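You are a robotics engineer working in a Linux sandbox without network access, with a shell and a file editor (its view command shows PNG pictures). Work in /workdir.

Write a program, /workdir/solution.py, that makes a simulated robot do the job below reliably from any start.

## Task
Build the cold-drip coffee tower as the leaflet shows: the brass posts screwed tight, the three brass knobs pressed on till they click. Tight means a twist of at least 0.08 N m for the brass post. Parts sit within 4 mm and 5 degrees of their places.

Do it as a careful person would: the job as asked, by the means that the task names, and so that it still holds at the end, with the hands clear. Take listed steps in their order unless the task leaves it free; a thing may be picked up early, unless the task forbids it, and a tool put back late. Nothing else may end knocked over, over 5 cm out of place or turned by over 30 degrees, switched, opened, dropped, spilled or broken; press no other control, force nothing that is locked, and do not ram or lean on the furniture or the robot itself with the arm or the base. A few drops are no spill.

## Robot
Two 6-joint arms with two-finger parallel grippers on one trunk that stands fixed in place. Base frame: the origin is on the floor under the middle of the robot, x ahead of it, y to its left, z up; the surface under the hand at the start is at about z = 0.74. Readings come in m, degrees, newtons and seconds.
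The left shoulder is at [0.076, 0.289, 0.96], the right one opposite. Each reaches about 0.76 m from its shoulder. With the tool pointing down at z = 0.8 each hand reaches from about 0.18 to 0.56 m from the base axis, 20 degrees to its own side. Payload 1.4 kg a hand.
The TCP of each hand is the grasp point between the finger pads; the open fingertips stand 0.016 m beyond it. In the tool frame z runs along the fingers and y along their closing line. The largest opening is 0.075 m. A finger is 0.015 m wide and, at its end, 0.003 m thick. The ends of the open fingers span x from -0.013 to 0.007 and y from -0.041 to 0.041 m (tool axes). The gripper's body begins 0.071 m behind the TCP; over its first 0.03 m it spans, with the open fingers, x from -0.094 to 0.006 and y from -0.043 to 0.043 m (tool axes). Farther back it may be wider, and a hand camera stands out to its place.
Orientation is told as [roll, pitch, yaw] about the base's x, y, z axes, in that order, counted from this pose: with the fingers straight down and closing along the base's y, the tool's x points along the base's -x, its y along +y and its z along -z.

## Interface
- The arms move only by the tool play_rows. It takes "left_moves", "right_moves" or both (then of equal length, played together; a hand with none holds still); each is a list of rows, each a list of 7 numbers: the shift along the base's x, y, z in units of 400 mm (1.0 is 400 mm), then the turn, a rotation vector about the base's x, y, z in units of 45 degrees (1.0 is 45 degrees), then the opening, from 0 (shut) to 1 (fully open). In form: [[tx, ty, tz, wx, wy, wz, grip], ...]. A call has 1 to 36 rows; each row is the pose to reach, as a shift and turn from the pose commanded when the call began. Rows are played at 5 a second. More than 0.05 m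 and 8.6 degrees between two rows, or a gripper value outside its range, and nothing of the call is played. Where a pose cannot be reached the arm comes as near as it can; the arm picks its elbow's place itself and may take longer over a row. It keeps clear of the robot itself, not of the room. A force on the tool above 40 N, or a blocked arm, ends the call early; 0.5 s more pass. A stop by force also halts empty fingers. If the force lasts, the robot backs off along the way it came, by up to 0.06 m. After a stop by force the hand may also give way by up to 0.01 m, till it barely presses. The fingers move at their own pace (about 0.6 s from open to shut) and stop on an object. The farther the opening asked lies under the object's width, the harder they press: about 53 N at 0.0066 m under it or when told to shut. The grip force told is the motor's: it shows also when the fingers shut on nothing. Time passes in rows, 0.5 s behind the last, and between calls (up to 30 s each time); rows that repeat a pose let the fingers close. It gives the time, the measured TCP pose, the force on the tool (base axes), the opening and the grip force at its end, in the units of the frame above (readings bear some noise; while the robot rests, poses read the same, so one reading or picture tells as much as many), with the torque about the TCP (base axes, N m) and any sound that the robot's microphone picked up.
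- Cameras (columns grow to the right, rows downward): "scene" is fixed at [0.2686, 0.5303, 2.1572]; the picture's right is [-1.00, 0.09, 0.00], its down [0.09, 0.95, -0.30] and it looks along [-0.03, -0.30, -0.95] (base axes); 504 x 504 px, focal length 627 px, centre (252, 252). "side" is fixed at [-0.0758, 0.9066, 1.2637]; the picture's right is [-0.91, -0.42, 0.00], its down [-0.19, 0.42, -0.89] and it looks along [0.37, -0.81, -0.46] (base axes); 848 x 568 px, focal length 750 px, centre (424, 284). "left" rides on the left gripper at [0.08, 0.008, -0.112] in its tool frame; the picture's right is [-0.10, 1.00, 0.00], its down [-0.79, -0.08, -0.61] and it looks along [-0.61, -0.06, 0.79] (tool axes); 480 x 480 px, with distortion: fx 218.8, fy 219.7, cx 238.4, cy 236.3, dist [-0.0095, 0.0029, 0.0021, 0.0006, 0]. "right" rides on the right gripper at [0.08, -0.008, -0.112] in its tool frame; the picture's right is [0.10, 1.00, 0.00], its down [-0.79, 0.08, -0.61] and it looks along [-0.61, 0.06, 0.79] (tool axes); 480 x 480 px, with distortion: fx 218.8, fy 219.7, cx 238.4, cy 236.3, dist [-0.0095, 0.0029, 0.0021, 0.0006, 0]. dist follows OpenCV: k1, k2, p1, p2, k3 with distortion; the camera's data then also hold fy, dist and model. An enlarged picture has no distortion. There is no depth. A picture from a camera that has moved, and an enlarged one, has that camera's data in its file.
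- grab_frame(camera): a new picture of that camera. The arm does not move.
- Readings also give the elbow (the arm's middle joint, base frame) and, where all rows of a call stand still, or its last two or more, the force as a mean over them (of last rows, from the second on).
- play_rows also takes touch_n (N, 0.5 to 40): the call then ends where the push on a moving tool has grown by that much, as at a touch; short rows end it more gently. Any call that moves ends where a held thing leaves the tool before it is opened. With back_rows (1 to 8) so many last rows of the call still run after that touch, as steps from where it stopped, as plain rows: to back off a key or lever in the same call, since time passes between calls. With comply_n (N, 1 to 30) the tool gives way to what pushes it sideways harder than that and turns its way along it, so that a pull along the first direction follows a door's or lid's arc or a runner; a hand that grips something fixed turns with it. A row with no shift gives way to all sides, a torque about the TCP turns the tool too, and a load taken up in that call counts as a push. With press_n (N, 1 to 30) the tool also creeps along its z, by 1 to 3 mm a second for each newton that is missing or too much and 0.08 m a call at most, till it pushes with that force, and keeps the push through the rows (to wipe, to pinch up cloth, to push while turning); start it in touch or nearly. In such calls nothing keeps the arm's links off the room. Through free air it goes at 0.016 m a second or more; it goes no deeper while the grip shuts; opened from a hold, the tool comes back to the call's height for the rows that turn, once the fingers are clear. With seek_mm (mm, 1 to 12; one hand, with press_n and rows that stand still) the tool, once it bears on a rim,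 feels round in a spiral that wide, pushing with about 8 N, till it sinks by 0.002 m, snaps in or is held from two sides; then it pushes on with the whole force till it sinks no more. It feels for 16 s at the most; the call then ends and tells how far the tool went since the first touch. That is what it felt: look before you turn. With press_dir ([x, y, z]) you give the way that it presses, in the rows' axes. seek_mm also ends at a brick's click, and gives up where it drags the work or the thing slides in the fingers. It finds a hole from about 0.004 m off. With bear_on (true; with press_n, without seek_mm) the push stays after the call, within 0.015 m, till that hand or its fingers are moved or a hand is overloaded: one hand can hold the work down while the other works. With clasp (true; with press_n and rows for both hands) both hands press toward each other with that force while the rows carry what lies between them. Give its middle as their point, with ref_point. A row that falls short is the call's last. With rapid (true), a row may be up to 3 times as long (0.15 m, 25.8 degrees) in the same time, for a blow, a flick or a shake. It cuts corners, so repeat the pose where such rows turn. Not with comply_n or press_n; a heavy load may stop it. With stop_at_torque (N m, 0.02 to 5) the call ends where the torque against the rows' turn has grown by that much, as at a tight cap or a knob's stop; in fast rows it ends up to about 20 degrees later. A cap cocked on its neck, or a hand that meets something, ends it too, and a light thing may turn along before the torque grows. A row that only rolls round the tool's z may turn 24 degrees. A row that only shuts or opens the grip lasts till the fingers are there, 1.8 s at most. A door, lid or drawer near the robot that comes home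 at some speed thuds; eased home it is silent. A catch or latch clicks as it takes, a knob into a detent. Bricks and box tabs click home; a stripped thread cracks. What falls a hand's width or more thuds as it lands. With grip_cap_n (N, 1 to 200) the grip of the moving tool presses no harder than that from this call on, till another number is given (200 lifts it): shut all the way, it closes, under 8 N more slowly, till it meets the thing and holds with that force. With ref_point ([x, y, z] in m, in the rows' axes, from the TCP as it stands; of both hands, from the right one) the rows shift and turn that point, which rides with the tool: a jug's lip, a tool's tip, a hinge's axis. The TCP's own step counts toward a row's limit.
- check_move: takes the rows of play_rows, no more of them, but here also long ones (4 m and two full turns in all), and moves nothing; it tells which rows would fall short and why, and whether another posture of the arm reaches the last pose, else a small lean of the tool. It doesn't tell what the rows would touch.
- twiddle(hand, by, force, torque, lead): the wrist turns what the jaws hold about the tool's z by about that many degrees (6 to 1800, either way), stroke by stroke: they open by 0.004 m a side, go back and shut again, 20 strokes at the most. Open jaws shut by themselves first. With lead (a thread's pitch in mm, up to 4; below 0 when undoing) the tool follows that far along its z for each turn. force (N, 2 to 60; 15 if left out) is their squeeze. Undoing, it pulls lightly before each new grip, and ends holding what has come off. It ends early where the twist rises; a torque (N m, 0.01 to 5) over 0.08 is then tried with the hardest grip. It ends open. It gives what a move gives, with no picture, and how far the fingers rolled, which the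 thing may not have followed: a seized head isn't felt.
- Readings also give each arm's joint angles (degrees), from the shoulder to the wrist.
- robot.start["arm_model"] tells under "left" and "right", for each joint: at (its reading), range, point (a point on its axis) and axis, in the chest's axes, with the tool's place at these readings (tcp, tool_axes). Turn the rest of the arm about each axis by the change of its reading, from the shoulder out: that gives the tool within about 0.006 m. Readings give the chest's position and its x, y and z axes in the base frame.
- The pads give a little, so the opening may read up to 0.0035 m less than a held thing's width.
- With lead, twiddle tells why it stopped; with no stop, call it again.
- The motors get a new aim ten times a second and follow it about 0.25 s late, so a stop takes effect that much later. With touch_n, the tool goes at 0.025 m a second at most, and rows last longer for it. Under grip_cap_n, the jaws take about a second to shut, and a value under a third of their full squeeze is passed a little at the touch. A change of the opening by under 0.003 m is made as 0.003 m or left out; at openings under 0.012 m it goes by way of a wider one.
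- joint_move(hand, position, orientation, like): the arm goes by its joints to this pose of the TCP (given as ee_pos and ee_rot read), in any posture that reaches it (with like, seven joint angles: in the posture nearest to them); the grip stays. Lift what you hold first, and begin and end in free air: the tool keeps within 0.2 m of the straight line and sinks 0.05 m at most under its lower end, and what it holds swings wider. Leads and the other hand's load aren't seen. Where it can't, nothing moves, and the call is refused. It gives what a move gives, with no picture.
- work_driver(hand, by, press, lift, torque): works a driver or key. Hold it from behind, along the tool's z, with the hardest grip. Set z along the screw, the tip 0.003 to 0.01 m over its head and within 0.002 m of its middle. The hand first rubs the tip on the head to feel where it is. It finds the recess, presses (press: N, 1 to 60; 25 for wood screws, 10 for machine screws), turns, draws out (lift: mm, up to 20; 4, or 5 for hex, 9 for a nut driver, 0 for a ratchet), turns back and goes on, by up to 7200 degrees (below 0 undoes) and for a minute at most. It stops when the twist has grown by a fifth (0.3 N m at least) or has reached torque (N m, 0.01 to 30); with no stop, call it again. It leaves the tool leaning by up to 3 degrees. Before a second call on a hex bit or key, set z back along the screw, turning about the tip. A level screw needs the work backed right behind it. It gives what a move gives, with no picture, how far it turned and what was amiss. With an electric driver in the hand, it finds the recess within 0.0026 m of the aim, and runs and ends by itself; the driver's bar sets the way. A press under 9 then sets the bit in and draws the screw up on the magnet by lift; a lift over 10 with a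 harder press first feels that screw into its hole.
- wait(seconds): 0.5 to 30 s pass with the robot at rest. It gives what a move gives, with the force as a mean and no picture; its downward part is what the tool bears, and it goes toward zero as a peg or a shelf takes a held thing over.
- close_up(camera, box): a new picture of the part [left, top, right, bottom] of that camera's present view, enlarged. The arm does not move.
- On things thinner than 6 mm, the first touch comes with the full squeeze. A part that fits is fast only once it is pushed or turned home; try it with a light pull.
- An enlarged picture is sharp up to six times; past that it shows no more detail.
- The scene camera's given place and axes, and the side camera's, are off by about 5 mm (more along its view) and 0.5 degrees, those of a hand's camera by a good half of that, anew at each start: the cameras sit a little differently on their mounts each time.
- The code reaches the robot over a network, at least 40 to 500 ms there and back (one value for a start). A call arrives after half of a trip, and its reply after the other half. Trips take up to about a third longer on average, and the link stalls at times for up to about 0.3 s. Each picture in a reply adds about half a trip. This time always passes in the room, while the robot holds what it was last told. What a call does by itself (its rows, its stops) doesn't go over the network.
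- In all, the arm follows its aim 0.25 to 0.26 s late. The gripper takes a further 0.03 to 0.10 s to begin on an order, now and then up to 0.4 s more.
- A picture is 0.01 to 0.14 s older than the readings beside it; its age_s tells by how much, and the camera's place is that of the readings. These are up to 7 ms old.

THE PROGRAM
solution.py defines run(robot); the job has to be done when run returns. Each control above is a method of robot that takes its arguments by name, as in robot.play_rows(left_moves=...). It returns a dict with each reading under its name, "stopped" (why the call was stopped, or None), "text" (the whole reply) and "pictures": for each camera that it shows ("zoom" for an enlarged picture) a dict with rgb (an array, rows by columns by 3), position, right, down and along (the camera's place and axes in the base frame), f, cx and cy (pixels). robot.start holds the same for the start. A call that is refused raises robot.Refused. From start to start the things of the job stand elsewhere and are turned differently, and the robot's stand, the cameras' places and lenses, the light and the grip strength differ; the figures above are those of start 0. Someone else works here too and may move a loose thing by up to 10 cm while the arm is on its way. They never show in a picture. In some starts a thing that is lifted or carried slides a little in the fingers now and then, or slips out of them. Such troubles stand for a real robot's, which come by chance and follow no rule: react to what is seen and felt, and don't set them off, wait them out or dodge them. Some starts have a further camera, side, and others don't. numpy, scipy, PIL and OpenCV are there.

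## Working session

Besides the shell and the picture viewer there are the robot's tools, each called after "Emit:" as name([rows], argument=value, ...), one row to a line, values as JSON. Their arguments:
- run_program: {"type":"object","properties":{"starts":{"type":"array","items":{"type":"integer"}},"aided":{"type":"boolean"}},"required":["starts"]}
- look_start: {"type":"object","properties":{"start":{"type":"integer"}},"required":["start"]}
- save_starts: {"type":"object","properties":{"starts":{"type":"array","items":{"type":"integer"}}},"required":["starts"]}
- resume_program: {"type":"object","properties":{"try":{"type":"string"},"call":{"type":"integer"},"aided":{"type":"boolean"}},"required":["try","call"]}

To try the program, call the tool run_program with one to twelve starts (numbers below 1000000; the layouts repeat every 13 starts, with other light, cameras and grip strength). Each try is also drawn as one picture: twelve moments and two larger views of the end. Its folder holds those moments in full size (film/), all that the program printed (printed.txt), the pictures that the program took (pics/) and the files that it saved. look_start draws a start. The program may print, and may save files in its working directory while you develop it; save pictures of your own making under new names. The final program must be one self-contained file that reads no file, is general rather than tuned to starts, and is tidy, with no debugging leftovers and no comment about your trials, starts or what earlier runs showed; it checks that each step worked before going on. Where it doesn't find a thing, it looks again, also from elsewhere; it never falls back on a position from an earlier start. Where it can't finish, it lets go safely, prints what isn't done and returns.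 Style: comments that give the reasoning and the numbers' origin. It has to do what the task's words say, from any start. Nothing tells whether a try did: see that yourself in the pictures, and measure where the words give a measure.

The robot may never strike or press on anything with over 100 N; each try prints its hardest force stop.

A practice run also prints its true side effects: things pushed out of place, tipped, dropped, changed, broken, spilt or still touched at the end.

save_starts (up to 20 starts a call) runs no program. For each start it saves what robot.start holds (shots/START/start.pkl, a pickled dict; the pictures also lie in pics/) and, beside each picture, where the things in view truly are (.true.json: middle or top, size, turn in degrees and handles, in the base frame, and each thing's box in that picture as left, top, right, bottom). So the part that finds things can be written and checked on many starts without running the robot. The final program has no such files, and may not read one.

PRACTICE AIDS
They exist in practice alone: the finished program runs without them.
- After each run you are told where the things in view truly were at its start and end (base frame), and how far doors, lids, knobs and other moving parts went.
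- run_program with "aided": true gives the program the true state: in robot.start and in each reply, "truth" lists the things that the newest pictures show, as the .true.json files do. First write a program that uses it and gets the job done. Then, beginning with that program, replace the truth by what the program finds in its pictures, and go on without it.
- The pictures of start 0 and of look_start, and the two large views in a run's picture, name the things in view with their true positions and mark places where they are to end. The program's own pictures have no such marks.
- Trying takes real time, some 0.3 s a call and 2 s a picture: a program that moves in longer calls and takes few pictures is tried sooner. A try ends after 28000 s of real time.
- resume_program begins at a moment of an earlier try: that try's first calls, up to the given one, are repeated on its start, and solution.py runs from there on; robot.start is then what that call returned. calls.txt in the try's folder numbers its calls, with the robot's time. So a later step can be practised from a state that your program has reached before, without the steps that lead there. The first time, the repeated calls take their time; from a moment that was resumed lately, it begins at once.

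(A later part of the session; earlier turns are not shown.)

```bash
cd /workdir; sed -n 1,420p src/f_job.py
```

```text
# ------------------------------------------------------------------- the job

class Handling:
    """How a kind is held and where it goes.  In mm: its width between the pads,
    the opening to come with, the fingertips' heights over its underside, the
    height of its seat over the table, and how far above that it first meets the
    tower.  In N: the grip and its weight."""

    def __init__(self, width, opening, tips, seat, entry, grip, weight, rest=0):
        self.width, self.opening, self.seat, self.entry, self.rest = MM * np.array([width, opening, seat, entry, rest])
        self.tips, self.grip, self.weight = MM * np.array(tips), grip, weight
        self.release = self.width + 9 * MM


# Glass and thin plastic get a gentle grip, metal and wood the full one.
HANDLING = {KIT[name]: Handling(*figures) for name, figures in {
    "brass post": (15, 30, (52, 66), 18, 11, 200, 1.4, 4),
    "carafe": (58, 73, (33,), 18, 5, 28, 0.7),
    "dark shelf": (22, 38, (2,), 108, 22, 200, 0.4),
    "cup": (56, 73, (30,), 100, 18, 28, 0.5),
    "screen": (13, 27, (7,), 136, 12, 200, 0.2),
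    "black post": (15, 30, (36, 50), 118, 12, 200, 0.5),
    "pale shelf": (27, 42, (2,), 190, 18, 200, 0.4),
    "knob": (18, 33, (4.5,), 200, 8, 200, 0.3, 3),
    "tank": (58, 73, (52,), 182, 16, 28, 0.5),
    "lid": (18, 33, (16,), 253, 7, 200, 0.2)}.items()}
BASE, BRASS_POST, KNOB = KIT["base"], KIT["brass post"], KIT["knob"]
INSETS = ("carafe", "cup", "screen", "tank", "lid")
PAD = MM * np.array([-2, 0, 8])  # where the pads hold a part's axis, in tool axes
TIP = MM * np.array([4.5, 0, 17.2])  # the fingertips' foremost corner
TILTS = DEG * np.arange(-30, 61, 7.5)
# Aims (outward, aside) for one go after the other.  A part that lands short slides outward and in.
SEARCH = MM * np.array([(-0.6, 0), (-0.6, 0), (-2.2, 0), (1, 0), (-1, 1.3), (-1, -1.3), (-3.5, 0), (2.5, 0),
                        (1, 1.3), (1, -1.3), (-2.5, 1.3), (-2.5, -1.3)])
YAWS, CORNER_TURNS = DEG * np.arange(0, 360, 10), DEG * np.arange(0, 360, 120)


class Part:
    def __init__(self, kind, T):
        self.kind, self.T = kind, T
        self.fast = kind not in (BRASS_POST, KNOB)  # these must be screwed or pressed home


class Hold:
    """A part in a hand: the fingertips' height on it, and its pose in tool axes,
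    as it was taken and as it was last seen."""

    def __init__(self, arm, part, tip, H):
        self.arm, self.part, self.tip, self.taken, self.H = arm, part, tip, H, H

    def leeway(self):
        """The pads fix it across their faces; it may sink and swing between them."""
        to_part = inv(self.taken)
        across = unit(np.cross(to_part[:3, 1], UP))
        R, pad = np.c_[across, np.cross(UP, across), UP], apply(to_part, PAD)
        spreads = [1 * MM, 0.4 * MM, 3 * MM, 0.8 * DEG, 2 * DEG, 1.5 * DEG if self.part.kind.plate else 1e-4]
        return np.block([[R, np.cross(pad, R.T).T], [0 * R, R]]) * spreads


def outline(kind, T, margin=0.0):
    """Points round a part."""
    return apply(T, np.vstack([circle(kind.radius + margin, z, 16)[0] for z in (-margin, kind.height + margin)]))


def grasps(kind, tilt, tip):
    """Tool poses in the part's axes, in families whose members are alike by its symmetry."""
    lowest = max(apply(tool_pose((0, 0, 0), 0.0, tilt), finger_points(0) - PAD)[:, 2].min() * -1, 0)
    up = (tip + lowest) * UP
    if not kind.plate:
        return [tool_pose(up, YAWS, tilt) @ pose(-PAD)]
    # One finger goes into the shelf's hole, the other onto the middle of a side (45 mm out).
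    sides = DEG * np.array([60, 180, 300])
    web = (45 * MM - HANDLING[kind].width / 2) * heading(sides) + up
    return [tool_pose(web, sides + way, tilt) @ pose(-PAD) for way in (90 * DEG, -90 * DEG)]


def rise_of(kind, tip):
    """How far the hand must go up for its fingertips to pass over the part."""
    return max(kind.height - tip, 0.01) + 0.015


class Job:
    def __init__(self, robot):
        self.robot = robot
        self.arms = [Arm(robot, "left"), Arm(robot, "right")]
        self.base = None  # the tower's pose
        self.built = [(BASE, np.zeros(3))]  # kinds and their places in the tower
        self.loose = []
        self.stands = np.full(CELLS, TABLE)
        self.rack = []  # where posts stood
        self.shift = np.zeros(3)  # of the robot in the scene camera's reckoning, which all poses share
        self.area = None  # bounds of what is surely table
        self.vain = []  # where a part was looked for in vain
        self.held = None
        self.pending = None  # the part that was let go at its place but is not finished
        self.surveys = 0
        self.last = None  # the arm that worked last

    # What stands where

    def tower(self):
        return [] if self.base is None else [(kind, self.base @ pose(at)) for kind, at in self.built]

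    def things(self, without=None):
        return self.tower() + [(part.kind, part.T) for part in self.loose if part is not without]

    def room(self, arm, without=None):
        ground = self.stands.astype(np.float32)

        def column(a, b, radius, top):
            patch = np.zeros(CELLS, np.float32)
            ends = (tuple(int(k) for k in cell(np.asarray(p) + self.shift)[::-1]) for p in (a, b))
            np.maximum(ground, cv2.line(patch, *ends, top, round(2 * radius / CELL)), out=ground)
        # The robot's platform and mast, the shoulder, and the parked other arm.
        (x, right), (_, left) = (cell(self.shift + PLATFORM * (1, side, 0)) for side in (-1, 1))
        ground[:x, right:left] = PLATFORM[2]
        other = self.arms[arm is self.arms[0]]
        column((0, 0, 0), (0, 0, 0), 0.04, 2.0)
        column(arm.shoulder, arm.shoulder, 0.06, 1.0)
        column(other.shoulder, self.parking(other)[:3, 3], 0.06, 2.0)
        for spot in self.rack:
            column(spot - self.shift, spot - self.shift, 0.034, TABLE + RACK_TOP + 0.01)
        return Room(ground, self.things(without))

    def tower_shape(self, without=INSETS):
        """As far as it is built; as a rule without the parts that sit in it with play."""
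        shape = Shape()
        for kind, at in self.built:
            if kind.name not in without:
                shape.add(kind.shape, at)
        return shape

    def tower_kind(self):
        """The tower as one thing to search for; its top plate gives the colour."""
        if len(self.built) == 1:
            return BASE
        top, at = [(kind, at) for kind, at in self.built if kind.plate][-1]
        kind = Kind("base", self.tower_shape(()), 82, 29, top.colour, [(38, (at[2] + top.probes[0, 2]) / MM)])
        kind.period = 2 * np.pi
        return kind

    def lacking(self):
        """How many of each kind are not in the tower yet."""
        counts = {kind: kind.count - sum(other is kind for other, _ in self.built) for kind in KIT.values()}
        return {kind: count for kind, count in counts.items() if count}

    # Getting about

    def parking(self, arm):
        """Out to the side, clear of the other arm and of the scene camera's view."""
        side = np.sign(arm.shoulder[1]) * 80 * DEG
        return tool_pose(arm.shoulder + 0.2 * heading(side) + 0.99 * UP, side, 0.0)

    def parked(self, arm):
        return norm(arm.tool()[:3, 3] - self.parking(arm)[:3, 3]) < 0.05

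    def park(self, arm):
        if not self.parked(arm):
            self.travel(arm, self.parking(arm), alone=False)

    def travel(self, arm, goal, opening=None, alone=True):
        """Go to a pose over and round what stands in the way."""
        if alone:
            self.park(self.arms[arm is self.arms[0]])
        q, slack = arm.solve(goal)
        part = self.held.part if self.held and self.held.arm is arm else None
        load = np.zeros((0, 3)) if part is None else outline(part.kind, self.held.H)
        way, gap = self.room(arm, part).route(arm, q, max(arm.width, opening or 0), load)
        LOG('travel', arm.side, goal[:3, 3] * 1e3, 'gap', gap * 1e3, 'slack', slack / DEG)
        if slack < -DEG or gap < 0:
            raise Trouble(f"the {arm.side} hand has no clear way to {goal[:3, 3].round(2)}")
        path = [arm.q]
        for q in way:
            # Each leg starts and ends gently, as the soft joints would cut a fast corner.
            length = max(norm(arm.tool(q)[:3, 3] - arm.tool(path[-1])[:3, 3]) / 0.03, abs(q - path[-1]).max() / (6 * DEG))
            if length > 0.01:
                share = (1 - np.cos(np.linspace(0, np.pi, 4 + int(1.2 * length))[1:])) / 2
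                path += list(path[-1] + np.outer(share, q - path[-1]))
        if len(path) > 1 and not arm.trace(path[1:], opening):
            if arm.hitch != "out of reach" or norm(offset(arm.tool(), goal)[:3]) > 0.012:
                arm.barred.append(q)
                raise Trouble(f"the {arm.side} arm did not get there: {arm.hitch}")

    def visit(self, arm, tools):
        """Go with an open hand to the first of these poses that is easy and well clear."""
        q, slack = arm.solve(tools)
        good = (slack > 5 * DEG) & (self.room(arm).clearance(arm, q, FULL) > 0.025) & (tools[:, 2, 3] > 0.87)
        if good.any():
            self.travel(arm, tools[good.argmax()], FULL)
        return good.any()

    # Looking round

    def scene_sights(self):
        """Enlarged pictures of the table, each with the patches to search in it."""
        for arm in self.arms:
            self.park(arm)
        lens, sights = View(self.robot.start["pictures"]["scene"]), []
        for patches in PATCHES.reshape(2, 2, 4, 2, 3).swapaxes(1, 2).reshape(8, 4, 3):
            points = apply(inv(lens.pose), patches.mean(0) + box((-180, 180), (-180, 180), (0, 100), (2, 2, 2)))
            patches = patches[lens.uncovered(apply(inv(lens.pose), patches))]
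            if len(patches):
                reply = self.robot.close_up(camera="scene", box=frame(lens, points))
                sights.append((View(reply["pictures"]["zoom"]), patches))
        return sights

    def hand_sights(self, arm):
        """The same from three high poses of a hand, for its half of the table.  They
        differ from survey to survey, so that a second look sees what the first did not."""
        sights, side = [], np.sign(arm.shoulder[1])
        patches = PATCHES[side * PATCHES[:, 1] > -0.1]
        for bearing, tilt in ((-15, 3), (20, 28), (-35, 28)):
            bearing = side * (bearing + 18 * np.sin(2.3 * self.surveys)) * DEG
            reach, z = np.mgrid[0.28:0.14:-0.03, 1.1:0.97:-0.02].reshape(2, -1, 1)
            if not self.visit(arm, tool_pose(arm.shoulder + reach * heading(bearing) + z * UP, bearing, tilt * DEG)):
                continue
            camera = inv(arm.tool() @ arm.mount)
            cover = [(finger_shape(FULL), inv(arm.mount)), *((kind.bulk, camera @ T) for kind, T in self.tower())]
            spots = box((-75, 75), (-75, 75), (10, 60), (4, 4, 2))
            shares = np.array([arm.lens.uncovered(apply(camera, patch + spots), cover).mean() for patch in patches])
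            sights += [(arm.look(patch + box((-100, 100), (-100, 100), (0, 90), (2, 2, 2))), patch[None])
                       for patch in patches[shares > 0.4]]
            patches = patches[shares < 0.9]
        self.park(arm)
        return sights

    def survey(self, hands=True, tower=False):
        """Find all loose parts anew, and the tower if asked.  Gives the cameras' sights."""
        cameras = [self.scene_sights(), *map(self.hand_sights, self.arms * hands)]
        DUMP(self, f'cams{self.surveys}', [[(v.rgb, v.focal, v.centre, v.pose, p) for v, p in c] for c in cameras])
        self.surveys += hands
        wanted, self.loose = self.lacking(), []
        if self.pending:
            wanted[self.pending.kind] -= 1
            self.loose.append(self.pending)
        wanted, taken = ({self.tower_kind(): 1, **wanted}, []) if tower else (wanted, self.things())
        trials = weigh(cameras, wanted, taken, self.vain)
        for kind, T in choose(trials, wanted, taken, 0.22):
            LOG('found', kind.name, T[:3, 3] * 1e3, [(round(t[0], 2), bool(t[3].cover)) for t in trials if t[1] is T])
            if kind.name != "base":
                self.loose.append(Part(kind, T))
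            else:  # its corners look alike; each keeps its number
                yaw = 0 if self.base is None else yaw_of(self.base)
                self.base = upright(T[:3, 3], yaw + wrap(yaw_of(T) - yaw, BASE.period))
        return cameras

    def calibrate(self, arm):
        """Learn the arm's errors from pictures of the base, taken in postures that differ widely."""
        sightings, fingers, arm.errors = [], None, 0 * arm.errors
        for yaw, tilt, distance in ((0, 15, 0.27), (-50, 5, 0.24), (50, 5, 0.24), (25, 32, 0.22), (-25, 32, 0.3),
                                    (0, 0, 0.2), (-65, 20, 0.22), (65, 20, 0.22), (0, 45, 0.24)):
            # The base shows 23 degrees above the picture's middle, clear of the fingers.
            more, back = (grid.ravel() for grid in np.mgrid[0:31:10, 0:0.17:0.02])
            camera = tool_pose(self.base[:3, 3], arm.bearing(self.base[:3, 3]) + yaw * DEG, (tilt + more) * DEG)
            camera = camera @ pose(rotation=arm.mount[:3, :3]) @ pose(np.outer(distance + back, (0, 0.39, -0.92)))
            if not self.visit(arm, camera @ inv(arm.mount)):
                continue
            if fingers is None:
                view, shape = arm.look(apply(arm.tool(), [(0, -0.06, 0.02), (0, 0.06, -0.03)])), finger_shape(arm.width)
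                view.cover, shape.solids = [], []
                fingers = view.find(shape, inv(arm.mount), 8 * MM, np.diag(np.repeat([3 * MM, 0.2 * DEG], 3)))
            doubt = 1.0 if len(sightings) < 3 else 0.3
            view = arm.look(outline(BASE, self.base, 0.04 * doubt))
            fit = view.find(BASE.shape, inv(view.pose) @ self.base, 0.05 * doubt,
                            doubt * np.diag(np.repeat([0.015, 3 * DEG], 3)), self.cover(view), count=5)
            if fit.score > 0.55:
                sightings.append((arm.q + arm.play, fit, self.base))
                misfit = arm.calibrate(sightings, fingers)
        if len(sightings) < 4:
            arm.errors = 0 * arm.errors
            self.vain.append((0, self.base, BASE))
            raise TowerLost(f"the {arm.side} hand's camera does not find the base")
        LOG('calibrated', arm.side, misfit, arm.errors[:3] * 1e3, arm.errors[3:9] / DEG, arm.errors[9:15] * U6, arm.errors[15:])
        q = np.array([sighting[0] for sighting in sightings])
        return (arm.tool(q) - arm.chain(q)[0])[:, :3, 3].mean(0)

    def get_ready(self):
        """Calibrate both arms on the base, then find the parts."""
        self.base = None
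        for hands in (False, True):
            if self.base is None:
                self.survey(hands, tower=True)
        if self.base is None:
            raise TowerLost("the base is not to be seen")
        # The readings are right on average, so their mean error is the scene camera's.
        self.shift = np.mean([self.calibrate(arm) for arm in self.arms], axis=0) * (1, 1, 0)
        cameras = self.survey()
        if any(apart(T, self.base) > 6 * MM for _, T in choose(detect(cameras[0], {BASE: 1}, []), {BASE: 1}, [], 0.45)):
            raise TowerLost("the base was moved during the calibration")
        self.stands = stand_heights(cameras, [T[:3, 3] for _, T in self.things()])
        self.rack = [part.T[:3, 3] for part in self.loose if part.kind.floor > TABLE]
        self.area = ConvexHull([T[:2, 3] for _, T in self.things()]).equations

    def cover(self, view, without=None, frame=False):
        """What may hide things in a picture, in camera axes; the tower's frame only if asked."""
        things = [(kind, T) for k, (kind, T) in enumerate(self.things(without))
                  if frame or k >= len(self.built) or kind.name in INSETS]
        return [(kind.bulk, inv(view.pose) @ T) for kind, T in things if apart(T, view.pose) < 0.4]

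    def locate(self, arm, part):
        """A loose part's pose as the hand's camera sees it now."""
        view, kind, reach = arm.look(outline(part.kind, part.T, 0.015)), part.kind, 0.015
        cover = self.cover(view, part, frame=True)
        # A post may stand on the rack or on the table.
        leeway = leeway_of(kind, reach, 3 * MM + (kind.floor - TABLE) / 3, 0.25 * DEG + lean_of(part.T) / 4)
        fit = view.find(kind.shape, inv(view.pose) @ part.T, reach, leeway, cover, count=4)
        SNAP(view, [(kind.shape, fit.T, cover)], f'locate {kind.name} {fit.score:.2f}')
        LOG('locate', kind.name, round(fit.score, 2), offset(part.T, view.pose @ fit.T) * U6)
        if fit.score < 0.35:
            self.vain.append((fit.score, part.T, kind))
            self.pending = None
            raise Lost(f"the {kind.name} is not where it was")
        T = view.pose @ fit.T
        return levelled(T) if lean_of(T) < 4 * DEG else T

    def sight_tower(self, arm, at, close=None):
        """The tower's pose as the hand's camera sees it round the place `at`.  A wide
        picture tells the distance; a `close` one, if given, sharpens the rest."""
        view = arm.look(apply(self.base, np.vstack([circle(0.08, at[2] + dz, 12)[0] for dz in (-0.02, 0.02)])))
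        shape, cover = self.tower_shape(), self.cover(view)
        fit = view.find(shape, inv(view.pose) @ self.base, 10 * MM, leeway_of(BASE, 5 * MM, lean=0.4 * DEG), cover)
        tower = view.pose @ fit.T
        SNAP(view, [(shape, fit.T, cover)], f'tower {fit.score:.2f}')
        text = f'{fit.score:.2f} {offset(self.base @ pose(at), tower @ pose(at)) * U6}'
        if fit.score < 0.35:
            LOG('  tower', text)
            raise TowerLost("the tower is not where it was")
        if close:
            fit = close.refine(shape, inv(close.pose) @ tower, 2 * fit.leeway, self.cover(close), spans=(1, 0.6, 0.4))
            text += f' close {fit.score:.2f} {offset(tower @ pose(at), close.pose @ fit.T @ pose(at))[:3] * 1e3}'
            tower = close.pose @ fit.T
        LOG('  tower', text)
        self.base = levelled(tower @ pose(at[2] * UP), TABLE)
        return tower

    def sight_held(self, *points):
        """Fit the held part anew in a picture that also takes in `points`."""
        hold, kind = self.held, self.held.part.kind
        arm = hold.arm
        if arm.width < HANDLING[kind].width - 6 * MM:
            raise Lost(f"the {kind.name} has slipped from the fingers")
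        view = arm.look(np.vstack([outline(kind, arm.tool() @ hold.H, 6 * MM), *points]))
        taken = inv(arm.mount) @ hold.taken
        fit = view.find(kind.shape, taken, 6 * MM, hold.leeway())
        if fit.score < 0.45 or norm(inv(hold.leeway()) @ offset(taken, fit.T)) > 3:  # it has slid
            again = view.find(kind.shape, taken, 20 * MM, 4 * hold.leeway(), count=6)
            if again.score > max(fit.score - 0.02, 0.45):
                fit, hold.taken = again, arm.mount @ again.T
        hold.H, hold.part.T = arm.mount @ fit.T, view.pose @ fit.T
        SNAP(view, [(kind.shape, fit.T, ())], f'held {fit.score:.2f}')
        LOG('  held', kind.name, round(fit.score, 2), offset(hold.taken, hold.H) * U6, 'w %.1f' % (arm.width * 1e3))
        return view

    def sight_seated(self, view, kind, seat, cover):
        """Fit a part near its seat; pins and holes leave it little play."""
        play = 1.5 * MM if kind.name in INSETS else 0.7 * MM
        return view.find(kind.shape, inv(view.pose) @ seat, 8 * MM, leeway_of(kind, play, 3 * MM, 1.5 * DEG), cover)

    # Planning

    def approach(self, kind, tip):
        """How far above its seat a part is brought in; the carafe comes down between the posts."""
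        return 0.13 if kind.name == "carafe" else max(HANDLING[kind].entry + 0.02, rise_of(kind, tip))

    def options(self, part):
        """All ways to take a part: (cost, arm, room, fingertips' height, family of grasps, its easiest)."""
        kind, handling, found = part.kind, HANDLING[part.kind], []
        for arm in self.arms:
            room = self.room(arm, part)
            for tilt, tip in product(TILTS, handling.tips):
                for family in grasps(kind, tilt, tip):
                    cost = room.ease(arm, part.T @ family, rise_of(kind, tip), handling.opening, max(part.T[2, 3], TABLE))
                    cost += (tilt / (45 * DEG) - 0.3) ** 2
                    found.append((cost.min(), arm, room, tip, family, family[cost.argmin()]))
        return found

    def plan(self, part, seat):
        """The easiest way to bring a part toward `seat`: (cost, arm, grasp in the part's
        axes, fingertips' height, a spot to put it down and take it anew, or None)."""
        kind, handling, options = part.kind, HANDLING[part.kind], self.options(part)
        support = seat[2, 3] + handling.entry * (not kind.plate)
        puts = [room.ease(arm, seat @ family, self.approach(kind, tip), handling.release, support).min()
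                for _, arm, room, tip, family, _ in options]
        plans = [(take + put, arm, grasp, tip, None) for (take, arm, _, tip, _, grasp), put in zip(options, puts)]
        if min(plan[0] for plan in plans) > 2 and len(spots := self.free_spots(part)):
            there = [room.ease(arm, spots[:, None] @ family, rise_of(kind, tip), handling.opening, TABLE).min(1)
                     if min(take, put) < 4 else np.full(len(spots), np.inf)
                     for (take, arm, room, tip, family, _), put in zip(options, puts)]
            onward = np.min([cost + put for cost, put in zip(there, puts)], axis=0) + 1.5  # for the extra handling
            plans += [(take + min(cost + onward), arm, grasp, tip, spots[np.argmin(cost + onward)])
                      for (take, arm, _, tip, _, grasp), cost in zip(options, there)]
        return min(plans, key=lambda plan: plan[0])

    def free_spots(self, part, shun=0.0):
        """Poses on bare table, well apart, amid the places where the parts stood; `shun` m more from the tower."""
        grid = cell_points(5).reshape(-1, 3)
        grid = grid[(grid[:, :2] @ self.area[:, :2].T + self.area[:, 2]).max(1) < -part.kind.radius / 2]
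        bare = np.uint8(self.room(self.arms[0], part).heights < TABLE + MM)
        free = np.minimum(CELL * cv2.distanceTransform(bare, cv2.DIST_L2, 3)[cell(grid)],
                          norm(grid - self.base[:3, 3], axis=1) - BASE.radius - shun) - part.kind.radius
        spots = []
        while len(spots) < 14 and free.max() > 0.015:
            spots.append(grid[free.argmax()])
            free[norm(grid - spots[-1], axis=1) < 0.06] = 0
        return upright(np.reshape(spots, (-1, 3)), yaw_of(part.T))

    # Handling

    def grip(self, arm, goal, kind, force):
        """Settle the open hand at `goal` and close it on a part."""
        error = arm.settle(goal, PAD, 1.0 * MM, height=0.7, tries=6)
        error > 1.5 * MM and LOG('  settle', error * 1e3)
        if error > 5 * MM:
            raise Trouble(f"the fingers do not get round the {kind.name}")
        arm.grip(0, grip_cap_n=force)
        STATUS(arm, '  gripped')
        if abs(arm.width - HANDLING[kind].width) > 5 * MM:
            raise Trouble(f"the fingers did not get the {kind.name}")
```

```bash
cd /workdir; sed -n 420,760p src/f_job.py
```

```text
            raise Trouble(f"the fingers did not get the {kind.name}")

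    def pick(self, part, seat):
        kind, handling = part.kind, HANDLING[part.kind]
        for _ in range(4):
            cost, *how = self.plan(part, seat)
            if cost == np.inf:
                raise Trouble(f"no grasp of the {kind.name} suits both its places")
            arm, grasp, tip, spot = how
            LOG('PICK', kind.name, arm.side, 'cost %.2f tilt %.0f tip %.0f' % (cost, lean_of(grasp @ pose(rotation=DOWN)) / DEG, tip * 1e3), part.T[:3, 3] * 1e3)
            rise = rise_of(kind, tip)
            self.travel(arm, raised(part.T @ grasp, rise), handling.opening)
            T = self.locate(arm, part)
            moved, part.T = apart(T, part.T), T
            if moved < 8 * MM:
                break
        goal = T @ grasp
        arm.vet(goal)
        arm.settle(raised(goal, rise), PAD, 1.5 * MM, tries=3)
        arm.move(goal, 0.06)
        self.grip(arm, goal, kind, handling.grip)
        # The closing pads bring the part to their middle.
        H = inv(arm.tool()) @ T
        H[1, 3] = inv(grasp)[1, 3]
        self.held, self.pending, arm.load = Hold(arm, part, tip, H), None, handling.weight
        arm.move(raised(arm.tool(), rise), 0.05)
        STATUS(arm, '  lifted')
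        return spot

    def set_down(self, spots):
        """Stand the held part on the table, at the easiest of these poses."""
        hold = self.held
        arm, part, kind, rise = hold.arm, hold.part, hold.part.kind, rise_of(hold.part.kind, hold.tip)
        self.sight_held()
        spots = (spots[:, None] @ upright(yaw=CORNER_TURNS if kind.plate else YAWS)).reshape(-1, 4, 4)
        cost = self.room(arm, part).ease(arm, spots @ inv(hold.H), rise, HANDLING[kind].opening, TABLE)
        if cost.min(initial=np.inf) == np.inf:
            raise Trouble(f"there is no room to put the {kind.name} down")
        spot = spots[cost.argmin()]
        LOG('SET DOWN', kind.name, spot[:3, 3] * 1e3, cost.min())
        self.travel(arm, raised(spot @ inv(hold.H), rise))
        self.sight_held()
        goal, foot = spot @ inv(hold.H), hold.H[:3, 3]
        arm.move(raised(goal, 8 * MM), 0.06)
        arm.settle(raised(goal, 6 * MM), foot, 1.5 * MM, tries=4)
        arm.move(raised(goal, -6 * MM), 0.015)  # heights are known to about 4 mm
        STATUS(arm, f'  set {offset(spot, arm.tool() @ hold.H) * U6}')
        self.let_go(levelled(arm.tool() @ hold.H, TABLE), HANDLING[kind].opening)

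    def aim(self, seat):
        """The tool pose that puts the held part on `seat` (tower axes)."""
        hold, at = self.held, seat[:3, 3]
        kind = hold.part.kind
        view = self.sight_held(apply(self.base @ seat, circle(kind.radius + 8 * MM, 0, 12)[0]))
        goal = self.sight_tower(hold.arm, at, view) @ seat
        below, its_place = self.built[-1]
        if kind.name in ("screen", "lid"):  # they go into a part that has play itself
            cover = [(kind.bulk, inv(view.pose) @ hold.part.T), (self.tower_shape(), inv(view.pose) @ goal @ inv(seat))]
            fit = self.sight_seated(view, below, goal @ pose(its_place - at), cover)
            LOG('  into', below.name, round(fit.score, 2), offset(goal @ pose(its_place - at), view.pose @ fit.T) * U6)
            goal[:2, 3] += 0.7 * (apply(view.pose @ fit.T, at - its_place) - goal[:3, 3])[:2]
        return goal @ inv(hold.H)

    def insert(self, at):
        """Bring the held part to its place `at` in the tower."""
        hold = self.held
        arm, kind = hold.arm, hold.part.kind
        handling, approach = HANDLING[kind], self.approach(kind, hold.tip)
        self.sight_held()
        seats = upright(at, CORNER_TURNS if kind.plate else YAWS)
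        cost = self.room(arm, hold.part).ease(arm, self.base @ seats @ inv(hold.H), approach, handling.release,
                                              TABLE + at[2] + handling.entry * (not kind.plate))
        if cost.min() == np.inf:
            raise Trouble(f"the {kind.name} cannot be set in as it is held")
        seat = seats[cost.argmin()]
        self.travel(arm, raised(self.base @ seat @ inv(hold.H), approach))
        self.sight_held()
        self.sight_tower(arm, at + 0.1 * UP * (kind.name == "carafe"))
        arm.vet(self.base @ seat @ inv(hold.H))
        arm.move(raised(self.base @ seat @ inv(hold.H), handling.entry + 7 * MM), 0.06)
        for out, side in SEARCH:
            goal = self.aim(seat)
            ahead = arm.bearing(goal[:3, 3])
            if self.lower(goal, out * heading(ahead) + side * heading(ahead + 90 * DEG)):
                return
            arm.move(raised(goal, handling.entry + 5 * MM), 0.04)
        raise Trouble(f"the {kind.name} does not go in")

    def lower(self, goal, aside):
        """One go at bringing the held part down to its seat.  The push stays at a few
        newtons: more would bend the wrist aside, drag the tower or turn the part in the pads."""
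        arm, kind, foot = self.held.arm, self.held.part.kind, self.held.H[:3, 3]
        handling = HANDLING[kind]

        def over():
            return apply(arm.tool(), foot) - apply(goal, foot)
        # It starts from where the shoulder's arc meets the entry 3 mm farther down.
        arc = arm.jacobian(arm.q, foot)[:3, 1]
        arm.settle(pose(aside + 3 * MM * arc / arc[2]) @ raised(goal, handling.entry), foot,
                   lever=0.06 if kind.plate else 0.005, tries=8)
        LOG('  land', (over() - arc / arc[2] * (over()[2] - handling.entry)) @ upright(yaw=arm.bearing(goal[:3, 3]))[:3, :3] * 1e3)
        for depth in (8 * MM, 13 * MM):
            arm.nod(foot, handling.entry - depth - over()[2])
            LOG('   dip', over() @ upright(yaw=arm.bearing(goal[:3, 3]))[:3, :3] * 1e3)
            if over()[2] < handling.entry - 3 * MM:
                break
        else:
            return False
        push = 0.0
        while (here := over())[2] > handling.rest + 1.5 * MM and push < 4:
            # A pin leads a slim part; the others have play and are steered to the middle.
            stay = pose(here * (1, 1, 0) * (kind.count > 1))
            arm.move(raised(stay @ goal, max(here[2] - 8 * MM, handling.rest - 2 * MM)), 0.015, push=push)
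            STATUS(arm, f'   down {push} {over() @ upright(yaw=arm.bearing(goal[:3, 3]))[:3, :3] * 1e3}')
            if over()[2] > here[2] - 1.2 * MM:
                push += 2.5 if over()[2] > handling.rest + 3 * MM else np.inf
        return over()[2] < min(handling.rest + 3 * MM, handling.entry - 2.5 * MM)

    def press(self, arm, most, heard):
        """Push straight down, harder step by step, till more snaps than `heard` are heard."""
        q, start = arm.q, arm.tool()
        # The robot takes a wrist for blocked that trails its command by some 20 degrees.
        most = min(most, 16 * DEG / abs(arm.jacobian(q)[2] / STIFFNESS).max())
        for push in np.linspace(8, most, 1 + int(most / 4)):
            if arm.snaps > heard or not arm.trace([q] * 2, push=push):
                break
            STATUS(arm, f'  push {push:.0f} {(arm.tool() - start)[:3, 3] * 1e3}')
        arm.move(raised(start, -MM))
        return arm.snaps > heard

    def press_on_top(self, part, at):
        """Press a knob that stands on its pin home with the fingertips.  At a tilt of
        10 degrees the push runs through the wrist and does not bend it."""
        top, gap, options = at + KNOB.height * UP, 7 * MM, []
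        for arm in self.arms:
            room = self.room(arm, part)
            for tilt in DEG * np.array([10, 0, 20, 30]):
                tools = tool_pose(top, YAWS, tilt) @ pose(-TIP)
                cost = room.ease(arm, self.base @ tools, 0.03, gap, TABLE + at[2]) + (tilt / (15 * DEG) - 0.7) ** 2
                options.append((cost.min(), arm, tools[cost.argmin()]))
        cost, arm, tool = min(options, key=lambda option: option[0])
        if cost == np.inf:
            raise Trouble("neither hand can press the knob")
        LOG('PRESS ON TOP', arm.side, cost)
        self.travel(arm, raised(self.base @ tool, 0.03), gap)
        goal = self.sight_tower(arm, at) @ tool
        arm.settle(raised(goal, 7 * MM), TIP, tries=8)
        arm.move(goal, 0.015)
        snapped = self.press(arm, 36, arm.snaps)
        arm.move(raised(goal, 0.03), 0.05)
        return snapped, arm

    def let_go(self, T, opening):
        """Open the hand over a part that stands at T, and rise clear of it."""
        hold, self.held = self.held, None
        hold.arm.load, hold.part.T = 0.0, T
        hold.arm.grip(opening)
        hold.arm.move(raised(hold.arm.tool(), rise_of(hold.part.kind, hold.tip)), 0.06)

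    def sits(self, arm, at):
        """Whether the pending part sits at its place; till it is fast it may stand 5 mm proud."""
        part, kind = self.pending, self.pending.kind
        view = arm.look(outline(kind, self.base @ pose(at), 0.012))
        tower = self.sight_tower(arm, at + kind.height / 2 * UP, view)
        cover = [(self.tower_shape(), inv(view.pose) @ tower)]
        fit = self.sight_seated(view, kind, tower @ pose(at), cover)
        if fit.score < 0.35:  # it may lie askew
            fit = view.find(kind.shape, inv(view.pose) @ tower @ pose(at), 0.02,
                            leeway_of(kind, 6 * MM, 8 * MM, 8 * DEG), cover, count=6)
        off = offset(tower @ pose(at), view.pose @ fit.T)
        SNAP(view, [(kind.shape, fit.T, cover)], f'inspect {fit.score:.2f}')
        LOG('INSPECT', kind.name, round(fit.score, 2), off * U6)
        if fit.score < 0.35:
            self.pending = None
            raise Lost(f"the {kind.name} is not seen in the tower")
        part.T = self.base @ pose(at) @ nudge(off)
        return norm(off[:2]) < 3.5 * MM and abs(off[2]) < (3 if part.fast else 8) * MM and norm(off[3:]) < 4 * DEG

    def tighten(self, part, at):
        """Screw a standing brass post down, clockwise, stroke by stroke."""
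        opening, options = HANDLING[BRASS_POST].opening, []
        for arm in self.arms:
            room, post = self.room(arm, part), levelled(self.base @ pose(at))
            post = upright(post[:3, 3], arm.bearing(post[:3, 3]) + np.pi)
            for tilt in TILTS:
                family = grasps(BRASS_POST, tilt, 0.062)[0]
                easy = room.ease(arm, post @ family, 0.065, opening, TABLE) < 2
                runs = np.flatnonzero(np.diff(np.r_[0, easy, 0])).reshape(-1, 2)
                options += [(min(b - a, 19) - 8 * abs(tilt - 10 * DEG) + (arm is self.last), arm, tilt, yaw_of(post) + YAWS[[b - 1, a]])
                            for a, b in runs if b - a > 3]
        if not options:
            raise Trouble("neither hand can turn the brass post")
        _, arm, tilt, (first, last) = max(options, key=lambda option: option[0])
        LOG('TIGHTEN', arm.side, tilt / DEG, (first - last) / DEG)
        grasp, total = grasps(BRASS_POST, tilt, 0.062)[0][0], 0.0

        def at_post(tower, yaw):
            return upright(apply(tower, at + 2 * MM * UP), yaw) @ grasp
        self.travel(arm, raised(at_post(self.base, first), 0.065), opening)
        tower = self.sight_tower(arm, at + 0.03 * UP)
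        arm.vet(at_post(tower, first))
        arm.settle(raised(at_post(tower, first), 0.065), PAD, 1.5 * MM, tries=3)
        arm.move(at_post(tower, first), 0.06)
        steps = np.linspace(0, last - first, 2 + int((first - last) / (7.5 * DEG)))[1:]
        tight = False
        while total < 2400 * DEG:
            tower = self.sight_tower(arm, at + 0.03 * UP)
            self.grip(arm, at_post(tower, first), BRASS_POST, 30)
            start, centre = arm.tool(), apply(arm.tool(), PAD)
            path = arm.solve(raised(turned(start, centre, steps), steps / (2 * np.pi) * MM))[0]
            arm.trace(path, push=1.0)
            total += first - last
            STATUS(arm, f'  stroke {total / DEG:.0f} lag {(arm.command - arm.q) / DEG}')
            if arm.moment[2] > 0.13 or total > 1300 * DEG:
                arm.send([arm.command], grip_cap_n=45)
                arm.trace(arm.solve(turned(arm.tool(), centre, DEG * np.array([-2, -4])))[0], push=1.0)
                STATUS(arm, f'  proof lag {(arm.command - arm.q) / DEG}')
                tight = arm.moment[2] > 0.18
            arm.grip(opening)
            if tight:
                break
            arm.trace(arm.solve(at_post(tower, np.linspace(last, first, 2 + len(steps) // 2)[1:]))[0], rapid=True)
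        arm.move(raised(arm.tool(), 0.065), 0.06)
        return tight, arm

    # The steps

    def bring(self, kind, at):
        """Fetch a part of this kind and let go of it at its place.  Gives the arm."""
        seat = self.base @ pose(at)
        parts = [self.pending] if self.pending else [part for part in self.loose if part.kind is kind]
        if not parts:
            raise Lost(f"no {kind.name} is to be seen")
        part = min(parts, key=lambda part: self.plan(part, seat)[0])
        for _ in range(3):
            spot = self.pick(part, seat)
            if spot is None:
                break
            self.set_down(spot[None])
        else:
            raise Trouble(f"the {kind.name} cannot be brought to the tower")
        arm = self.last = self.held.arm
        heard = arm.snaps
        self.insert(at)
        self.pending = part
        if kind is KNOB:
            part.fast = self.press(arm, 26, heard)  # the pads hold about 25 N
        self.let_go(self.base @ pose(at), HANDLING[kind].release)
        return arm

    def return_to(self, at):
        """Bring a hand over the pending part, to look at it.  Gives the arm."""
        part = self.pending
        part.T = self.base @ pose(at)
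        cost, arm, _, tip, _, grasp = min(self.options(part), key=lambda option: option[0])
        if cost == np.inf:
            raise Trouble(f"neither hand gets to the {part.kind.name}")
        self.travel(arm, raised(part.T @ grasp, rise_of(part.kind, tip)), HANDLING[part.kind].opening)
        return arm

    def fit_part(self, kind, at):
        """One step of the leaflet, or what a setback has left of it."""
        if not (self.pending and self.sits(self.return_to(at), at)):
            if not self.sits(self.bring(kind, at), at):
                raise Trouble(f"the {kind.name} does not sit right")
        part = self.pending
        if not part.fast:
            part.fast, arm = (self.tighten if kind is BRASS_POST else self.press_on_top)(part, at)
            if not (self.sits(arm, at) and part.fast):
                part.fast = False
                raise Trouble(f"the {kind.name} does not get fast")
        self.loose.remove(part)
        self.built.append((kind, at))
        self.pending = None

    def next_step(self):
        """The next kind and its place.  The far corner comes first, so that the hand need not reach over a done one."""
        kind = next(kind for kind in HANDLING if kind in self.lacking())
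        places = (CORNERS if kind.count > 1 else np.zeros((1, 3))) + HANDLING[kind].seat * UP
        places = [at for at in places if all(other is not kind or norm(at - used) > MM for other, used in self.built)]
        return kind, max(places, key=lambda at: apply(self.base, at)[0])

    def free_hands(self, trouble=None, at=None):
        """After a setback: draw the hand back, and put down what it still holds."""
        hold = self.held
        if hold and hold.arm.width < HANDLING[hold.part.kind].width - 6 * MM:
            self.held, hold.arm.load = None, 0.0
            # What falls from just over its place may well have landed on it.
            if at is not None and apart(hold.arm.tool() @ hold.H, self.base @ pose(at)) < 0.015:
                self.pending = hold.part
            else:
                self.loose.remove(hold.part)
        for arm in self.arms:
            if not self.parked(arm):
                if arm.opening == 0 and not self.held:
                    arm.grip(min(arm.width + 9 * MM, FULL))
                if self.room(arm).clearance(arm, arm.q, arm.width) < 0.02:
                    arm.move(raised(arm.tool(), 0.065), 0.05)
        if self.held:
            self.pending = None
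            self.set_down(self.free_spots(hold.part, 0.1 * isinstance(trouble, TowerLost)))

    def persist(self, step, at=None):
        """Do a step; after a setback put things in order and try again, seven times at most."""
        trouble, doubt = None, None
        for _ in range(8):
            try:
                if trouble:
                    self.free_hands(trouble, at)
                if doubt and self.area is not None:
                    self.survey(tower=isinstance(doubt, TowerLost))
                doubt = None
                return step()
            except Trouble as error:
                LOG('!! SETBACK', repr(error))
                trouble = error
                if isinstance(error, Lost) and not isinstance(doubt, TowerLost):
                    doubt = error
        raise trouble

    def work(self):
        for arm in self.arms:
            arm.jump(arm.solve(self.parking(arm))[0])
        self.persist(self.get_ready)
        self.build()

    def build(self):
        while self.lacking():
            CHECKPOINT(self, f'{len(self.built):02d}')
            kind, at = self.next_step()
            self.persist(lambda: self.fit_part(kind, at), at)

    def leave(self):
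        """End with empty hands, clear of the tower."""
        try:
            self.persist(lambda: (self.free_hands(), *map(self.park, self.arms)))
        except Trouble as trouble:
            print(f"The hands could not be cleared: {trouble}.")
```

```bash
cd /workdir; cat src/c_vsurvey.py src/e_room.py
```

```text
# -------------------------------------------------------------------- search

PATCH, STEP = 0.16, 2 * MM  # the table is searched patch by patch, in such steps
PATCHES = np.array([(x, y, TABLE) for x in 0.22 + PATCH * np.arange(4) for y in PATCH * np.arange(-3.5, 4)])


def tints(rgb, reference=(0, 0, 0)):
    """Brightness, red over green and green over blue, as logarithms."""
    r, g, b = np.moveaxis(np.log(rgb + np.float32(10)), -1, 0)
    return np.stack([g, r - g, g - b], -1) - np.float32(reference)


def likeness(tint, colour):
    middle, spread = np.float32(colour)
    return np.exp(-0.5 * (((tint - middle) / spread) ** 2).sum(-1))


def table_tint(views):
    """The usual tint of wood in the middle of the table."""
    grid = np.mgrid[0.25:0.55:0.01, -0.35:0.35:0.01, TABLE:1].reshape(3, -1).T
    samples = []
    for view in views:
        points = apply(inv(view.pose), grid)
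        samples.append(tints(view.colours(view.pixels(points)[None])[0])[view.uncovered(points)])
    samples = np.vstack(samples)
    wood = samples[(samples[:, 1] > 0.05) & (samples[:, 2] > 0.08)]
    return np.median(wood, axis=0) if len(wood) else np.zeros(3)


def surroundings(kind):
    return circle(kind.radius + 15 * MM, 0, 16)[0]


def leeway_of(kind, reach, height=2 * MM, lean=0.25 * DEG, turn=3 * DEG):
    """How far a part may be from where it is expected."""
    return np.diag([reach, reach, height, lean, lean, turn if kind.period else 1e-4])


def hints(view, kind, T, match, bare):
    """Likely places (vote, pose) of a kind in the patch round T.  Each edge and
    colour probe maps the patch into the picture by a homography."""
    count = int(PATCH / STEP) + 5
    world = inv(view.pose)
    lens = np.r_[np.c_[np.diag(view.focal), view.centre], [UP]]
    corner = T[:3, 3] - STEP * (count // 2) * np.array([1, 1, 0])

    def seen(image, point):
        H = lens @ np.c_[STEP * world[:3, :2], apply(world, corner + point)]
        return cv2.warpPerspective(image, H, (count, count), flags=cv2.INTER_LINEAR | cv2.WARP_INVERSE_MAP)

    shape, eye = kind.shape, view.pose[:3, 3] - T[:3, 3]
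    points, tangents, weights = shape.edges(eye)
    # Of a plate only the round middle counts here: its turn is not known yet.
    keep = ~hidden(points, eye, shape.solids, -0.3 * MM) & (np.hypot(*points.T[:2]) < 36 * MM)
    keep = np.flatnonzero(keep)[::1 + keep.sum() // 70]
    u, ahead = (view.pixels(apply(world @ T, (points + step * tangents)[keep])) for step in (0, 1e-4))
    strengths = view.strengths(max(2, round(1.5 * MM * view.focal[0] / norm(eye))))
    edge = sum(w * seen(strengths[k], p) for p, w, k in
               zip(points[keep], weights[keep], sectors((ahead - u)[:, ::-1] * (-1, 1)))) / weights[keep].sum()
    colour, around = (np.mean([seen(image, p) for p in probes], axis=0)
                      for image, probes in ((match, kind.probes), (bare, surroundings(kind))))
    votes = (edge * colour * np.minimum(around / 0.3, 1)).astype(np.float32)
    rows, columns = np.nonzero((votes == cv2.dilate(votes, np.ones((13, 13)))) & (votes > 0.03))
    return [(votes[r, c], pose(corner + STEP * np.array([c, r, 0]))) for r, c in zip(rows, columns)]


def examine(view, kind, T, table):
    """Fit a kind at a hint: (merit, true pose)."""
    turns = np.arange(0, kind.period + DEG, 6 * DEG)
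    leeway = leeway_of(kind, 4 * MM, turn=5 * DEG)
    starts = [inv(view.pose) @ T @ upright(yaw=turn) for turn in turns]
    rough = max((view.refine(kind.shape, S, leeway, spans=(3,)) for S in starts), key=lambda fit: fit.score)
    fit = view.refine(kind.shape, rough.T, leeway)
    colour, around = (likeness(tints(view.colours(view.pixels(apply(fit.T, probes))[None])[0], table), wanted).mean()
                      for probes, wanted in ((kind.probes, kind.colour), (surroundings(kind), BARE)))
    usual = 0.25 if kind.name == "carafe" else 0.55  # half of its collar is seen through glass
    return fit.score * min(colour / usual, 1) * min(around / 0.3, 1), levelled(view.pose @ fit.T, T[2, 3])


def vacant(view, kind, T, taken):
    """Whether a part at T would be clear of those `taken` (kind, pose), on the table and in the picture."""
    if any(apart(T, at) < 0.7 * (kind.radius + other.radius) + 0.012 for other, at in taken):
        return False
    cover = [(other.bulk, inv(view.pose) @ at) for other, at in taken]
    return view.uncovered(apply(inv(view.pose) @ T, kind.probes), cover).mean() > 0.4


def choose(trials, wanted, taken, least):
    """The best trials that do not contradict each other, as (kind, pose)."""
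    found = []
    for merit, T, kind, view in sorted(trials, key=lambda trial: -trial[0]):
        lacking = wanted[kind] - sum(other is kind for other, _ in found)
        if merit > least and lacking and vacant(view, kind, T, taken + found):
            found.append((kind, T))
    return found


def detect(sights, wanted, taken):
    """Try the wanted kinds {kind: how many} in one camera's sights (enlarged
    picture, its patches).  Gives trials: (merit, pose, kind, picture)."""
    table, trials = table_tint([view for view, _ in sights]), []
    places = {kind: [] for kind in wanted}
    for view, patches in sights:
        tint = tints(view.rgb, table)
        bare = likeness(tint, BARE)
        for kind in wanted:
            match = likeness(tint, kind.colour)
            for x, y, _ in patches:
                places[kind] += [(*hint, view) for hint in hints(view, kind, pose((x, y, kind.floor)), match, bare)]
        view.known_strengths.clear()  # they take much memory
    for kind, count in wanted.items():
        sure = taken + choose(trials, wanted, taken, 0.58)
        best = sorted(places[kind], key=lambda place: -place[0])[:80]
        best = [(T, view) for _, T, view in best if vacant(view, kind, T, sure)][:2 + 3 * count]
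        trials += [(*examine(view, kind, T, table), kind, view) for T, view in best]
    return trials


def weigh(cameras, wanted, taken, vain):
    """All cameras' trials.  A place gains by what other cameras saw there, and loses by
    each `vain` visit to it.  The hands, which see more nearly, count more than the scene camera."""
    lists = [[(merit * (1 if view.cover else 0.8), T, kind, view)
              for merit, T, kind, view in detect(sights, wanted, taken)] for sights in cameras if sights]

    def there(kind, T, entries):
        return [entry for entry in entries if entry[2] is kind and apart(entry[1], T) < 0.015]
    return [((merit + 0.4 * sum(max([t[0] for t in there(kind, T, others)], default=0)
                                for others in lists if others is not own)) * 0.6 ** len(there(kind, T, vain)),
             T, kind, view) for own in lists for merit, T, kind, view in own]


# ---------------------------------------------------------------- free space

CELL, ORIGIN, CELLS = 2 * MM, np.array([-0.2, -0.8]), (560, 800)  # the map's grid
MARGINS = MM * np.array([0, 2, 4, 7, 10, 15, 22, 30])
PLATFORM = np.array([0.16, 0.435, 0.862])  # front, side and top of the robot's own, measured in pictures


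def box(x, y, z, counts):
    """Points that fill a box given in mm."""
    return MM * np.stack(np.meshgrid(*map(np.linspace, *zip(x, y, z), counts)), -1).reshape(-1, 3)


def finger_points(opening):
    z = np.linspace(FINGER[0, 0] + 2.5 * MM, FINGER[-1, 0], 12)
    far, thick = (np.interp(-z, -FINGER[:, 0], FINGER[:, k]) for k in (1, 2))
    return np.vstack([np.c_[6.2 * MM + share * (far - 6.2 * MM), side * (opening / 2 + layer * thick), z]
                      for side in (-1, 1) for share in np.linspace(0, 1, 5) for layer in (0, 1 - 0.5 * share)])


# The rest of the hand in tool axes, from the robot's data and from pictures:
# its body, the wrist behind it, and the camera with its stalk.
HAND = np.vstack([box((-94, 8), (-45, 45), (-70, -100), (10, 9, 2)), box((-74, -14), (-30, 30), (-120, -200), (2, 4, 4)),
                  apply(pose((0.088, 0, -0.122), rot((0, -0.65, 0))), box((-14, 14), (-24, 24), (-14, 14), (3, 5, 3))),
                  box((0, 60), (-8, 8), (-120, -120), (6, 2, 1))])
BALL = np.vstack([-UP, circle(1, 0, 8)[0], circle(0.7, -0.7, 6)[0]])  # lower half of a unit ball


def cell(points):
    index = np.rint((points[..., :2] - ORIGIN) / CELL).astype(int)
    return tuple(np.clip(index[..., k], 0, CELLS[k] - 1) for k in (0, 1))


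def cell_points(stride=1):
    """The cells' middles on the table."""
    xy = ORIGIN + CELL * np.moveaxis(np.mgrid[:CELLS[0]:stride, :CELLS[1]:stride], 0, -1)
    return np.dstack([xy, np.full(xy.shape[:2], TABLE)])


def disc(radius):
    return cv2.getStructuringElement(cv2.MORPH_ELLIPSE, (2 * round(radius / CELL) + 1,) * 2)


def stand_heights(cameras, places):
    """Heights of the leaflet stands: wide colourless areas behind the parts' places
    where no picture shows wood.  None rises faster than 4 in 1 or above 0.29 m."""
    grid = cell_points(2)
    wood, pale = np.zeros((2, *grid.shape[:2]), bool)
    for sights in cameras:
        table = table_tint([view for view, _ in sights])
        for view, _ in sights:
            points = apply(inv(view.pose), grid)
            u = view.pixels(points)
            tint, seen = tints(view.colours(u), table), view.contains(u) & (grid[..., 0] > 0.3)
            seen[seen] = view.uncovered(points[seen])
            wood |= seen & (likeness(tint, BARE) > 0.3)
            pale |= seen & (tint[..., 1] < -0.06) & (tint[..., 2] < -0.1)
    for x, y, _ in places:
        pale &= (grid[..., 0] > x) | (abs(grid[..., 1] - y) > 0.12)
    mask = cv2.medianBlur(cv2.resize(np.uint8(pale & ~wood), CELLS[::-1], interpolation=cv2.INTER_NEAREST), 7)
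    _, labels, sizes, _ = cv2.connectedComponentsWithStats(mask)
    mask &= sizes[labels, cv2.CC_STAT_WIDTH] > 0.16 / CELL  # wider than any part
    mask = np.maximum.accumulate(mask, axis=0)  # what lies behind them is avoided, too
    mask = cv2.dilate(cv2.morphologyEx(mask, cv2.MORPH_OPEN, disc(0.04)), disc(4 * MM))
    return TABLE + np.minimum(4 * CELL * cv2.distanceTransform(mask, cv2.DIST_L2, 3), 0.29)


class Room:
    """How high things stand at each spot, and how far an arm keeps from them."""

    def __init__(self, ground, things):
        self.heights = heights = ground.astype(np.float32)
        grid = cell_points()
        for kind, T in things:
            reach = kind.radius + kind.height * np.sin(lean_of(T)) + CELL
            window = tuple(slice(a, b + 1) for a, b in zip(cell(T[:3, 3] - reach), cell(T[:3, 3] + reach)))
            for planes in kind.bulk.solids:
                planes = planes @ inv(T)
                rise = np.where(abs(planes[:, 2]) < 1e-6, 1e-6, planes[:, 2])
                z = (CELL / 4 - grid[window][..., :2] @ planes[:, :2].T - planes[:, 3]) / rise
                top, bottom = z[..., rise > 0].min(-1), z[..., rise < 0].max(-1)
                heights[window] = np.maximum(heights[window], np.where(top > bottom, top, 0))
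        self.grown = np.stack([cv2.dilate(heights, disc(margin)) for margin in MARGINS])

    def gap(self, points, support=0.0):
        """The widest margin that all points keep from what is higher than `support`;
        below 0 if one is inside something."""
        heights = self.grown[(slice(None), *cell(points))]
        above = np.where(heights > support + 2 * MM, points[..., 2] - heights, 1).min(-1)
        count = (np.moveaxis(above, 0, -1) > MARGINS).sum(-1)
        return np.where(count, MARGINS[count - 1], np.minimum(above[0], -MM))

    def clearance(self, arm, q, opening, support=0.0, load=np.zeros((0, 3))):
        """The gap for the arm at q; only the fingers may come close to `support`."""
        T, (_, axes, p) = arm.tool(q), arm.chain(q)
        motor = p[..., 4, :] + 0.02 * arm.axes[4].sum() * axes[..., 4, :]
        links = np.stack([motor, p[..., 3, :], (2 * p[..., 3, :] + p[..., 2, :]) / 3], -2)
        links = (links[..., None, :] + 0.05 * BALL).reshape(*q.shape[:-1], -1, 3)
        return np.minimum(self.gap(apply(T, finger_points(opening)), support),
                          self.gap(np.concatenate([apply(T, np.vstack([HAND, load])), links], -2)))

    def ease(self, arm, tools, rise, opening, support):
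        """The cost of working at these tool poses and up to `rise` above them:
        about 1 for an awkward pose, infinite for an impossible one."""
        q, slack = arm.solve(tools)
        slack = np.minimum(slack, arm.solve(raised(tools, rise))[1])
        cost, fit = np.full(slack.shape, np.inf), slack > 1.5 * DEG
        for barred in arm.barred:
            fit &= abs(q - barred).max(-1) > 12 * DEG
        if fit.any():
            q = q[fit]
            gap = self.clearance(arm, q, opening, support)
            # The robot refuses poses at which the hand, as read, is within 10 to 20 mm of its platform.
            read = apply(arm.chain(q)[0], np.vstack([finger_points(opening), HAND]))
            near = np.maximum(0.022 - norm(np.maximum(abs(read) - PLATFORM, 0), axis=-1).min(-1), 0)
            cost[fit] = (np.where(gap > 0, (6 * MM / (abs(gap) + MM)) ** 2, np.inf) + (near / (5 * MM)) ** 2
                         + np.exp(1 - slack[fit] / (7 * DEG)) + 0.15 * norm((q - NEUTRAL)[:, 4:], axis=1) ** 2)
        return cost

    def route(self, arm, goal, opening, load):
        """Joint angles to pass on the way to `goal`: the shortest way that keeps
        30 mm clear, over poses above and behind both ends; else the clearest."""
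        def gap(a, b):
            count = 3 + int(abs(b - a).max() / (1.5 * DEG))
            return self.clearance(arm, np.linspace(a, b, count), opening, load=load).min()

        def exits(q):
            T = arm.tool(q)
            inward = -heading(arm.bearing(T[:3, 3]))
            shifts = [dz * UP + dr * inward for dz in (0.03, 0.06, 0.1, 0.15, 0.22) for dr in (0, 0.05, 0.11, 0.2)]
            options, slack = arm.solve(pose(shifts) @ T)
            own = gap(q, q)
            options = [(o, gap(q, o)) for o in options[slack > 0]]
            # Leaving an end costs nothing as long as the way is no tighter than the end itself.
            return [(q, 1.0)] + [(o, 1.0 if g >= min(own, 15 * MM) else g) for o, g in options]

        ways = [(a, b, min(ga, gb)) for (a, ga), (b, gb) in product(exits(arm.q), exits(goal))]
        ways.sort(key=lambda way: norm(np.diff([arm.q, way[0], way[1], goal], axis=0), axis=1).sum())
        best, widest = None, -np.inf
        for a, b, ends in ways:
            if ends > widest and min(gap(a, a), gap(b, b)) > widest and (found := min(ends, gap(a, b))) > widest:
                best, widest = [a, b, goal], found
        return best, widest
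```

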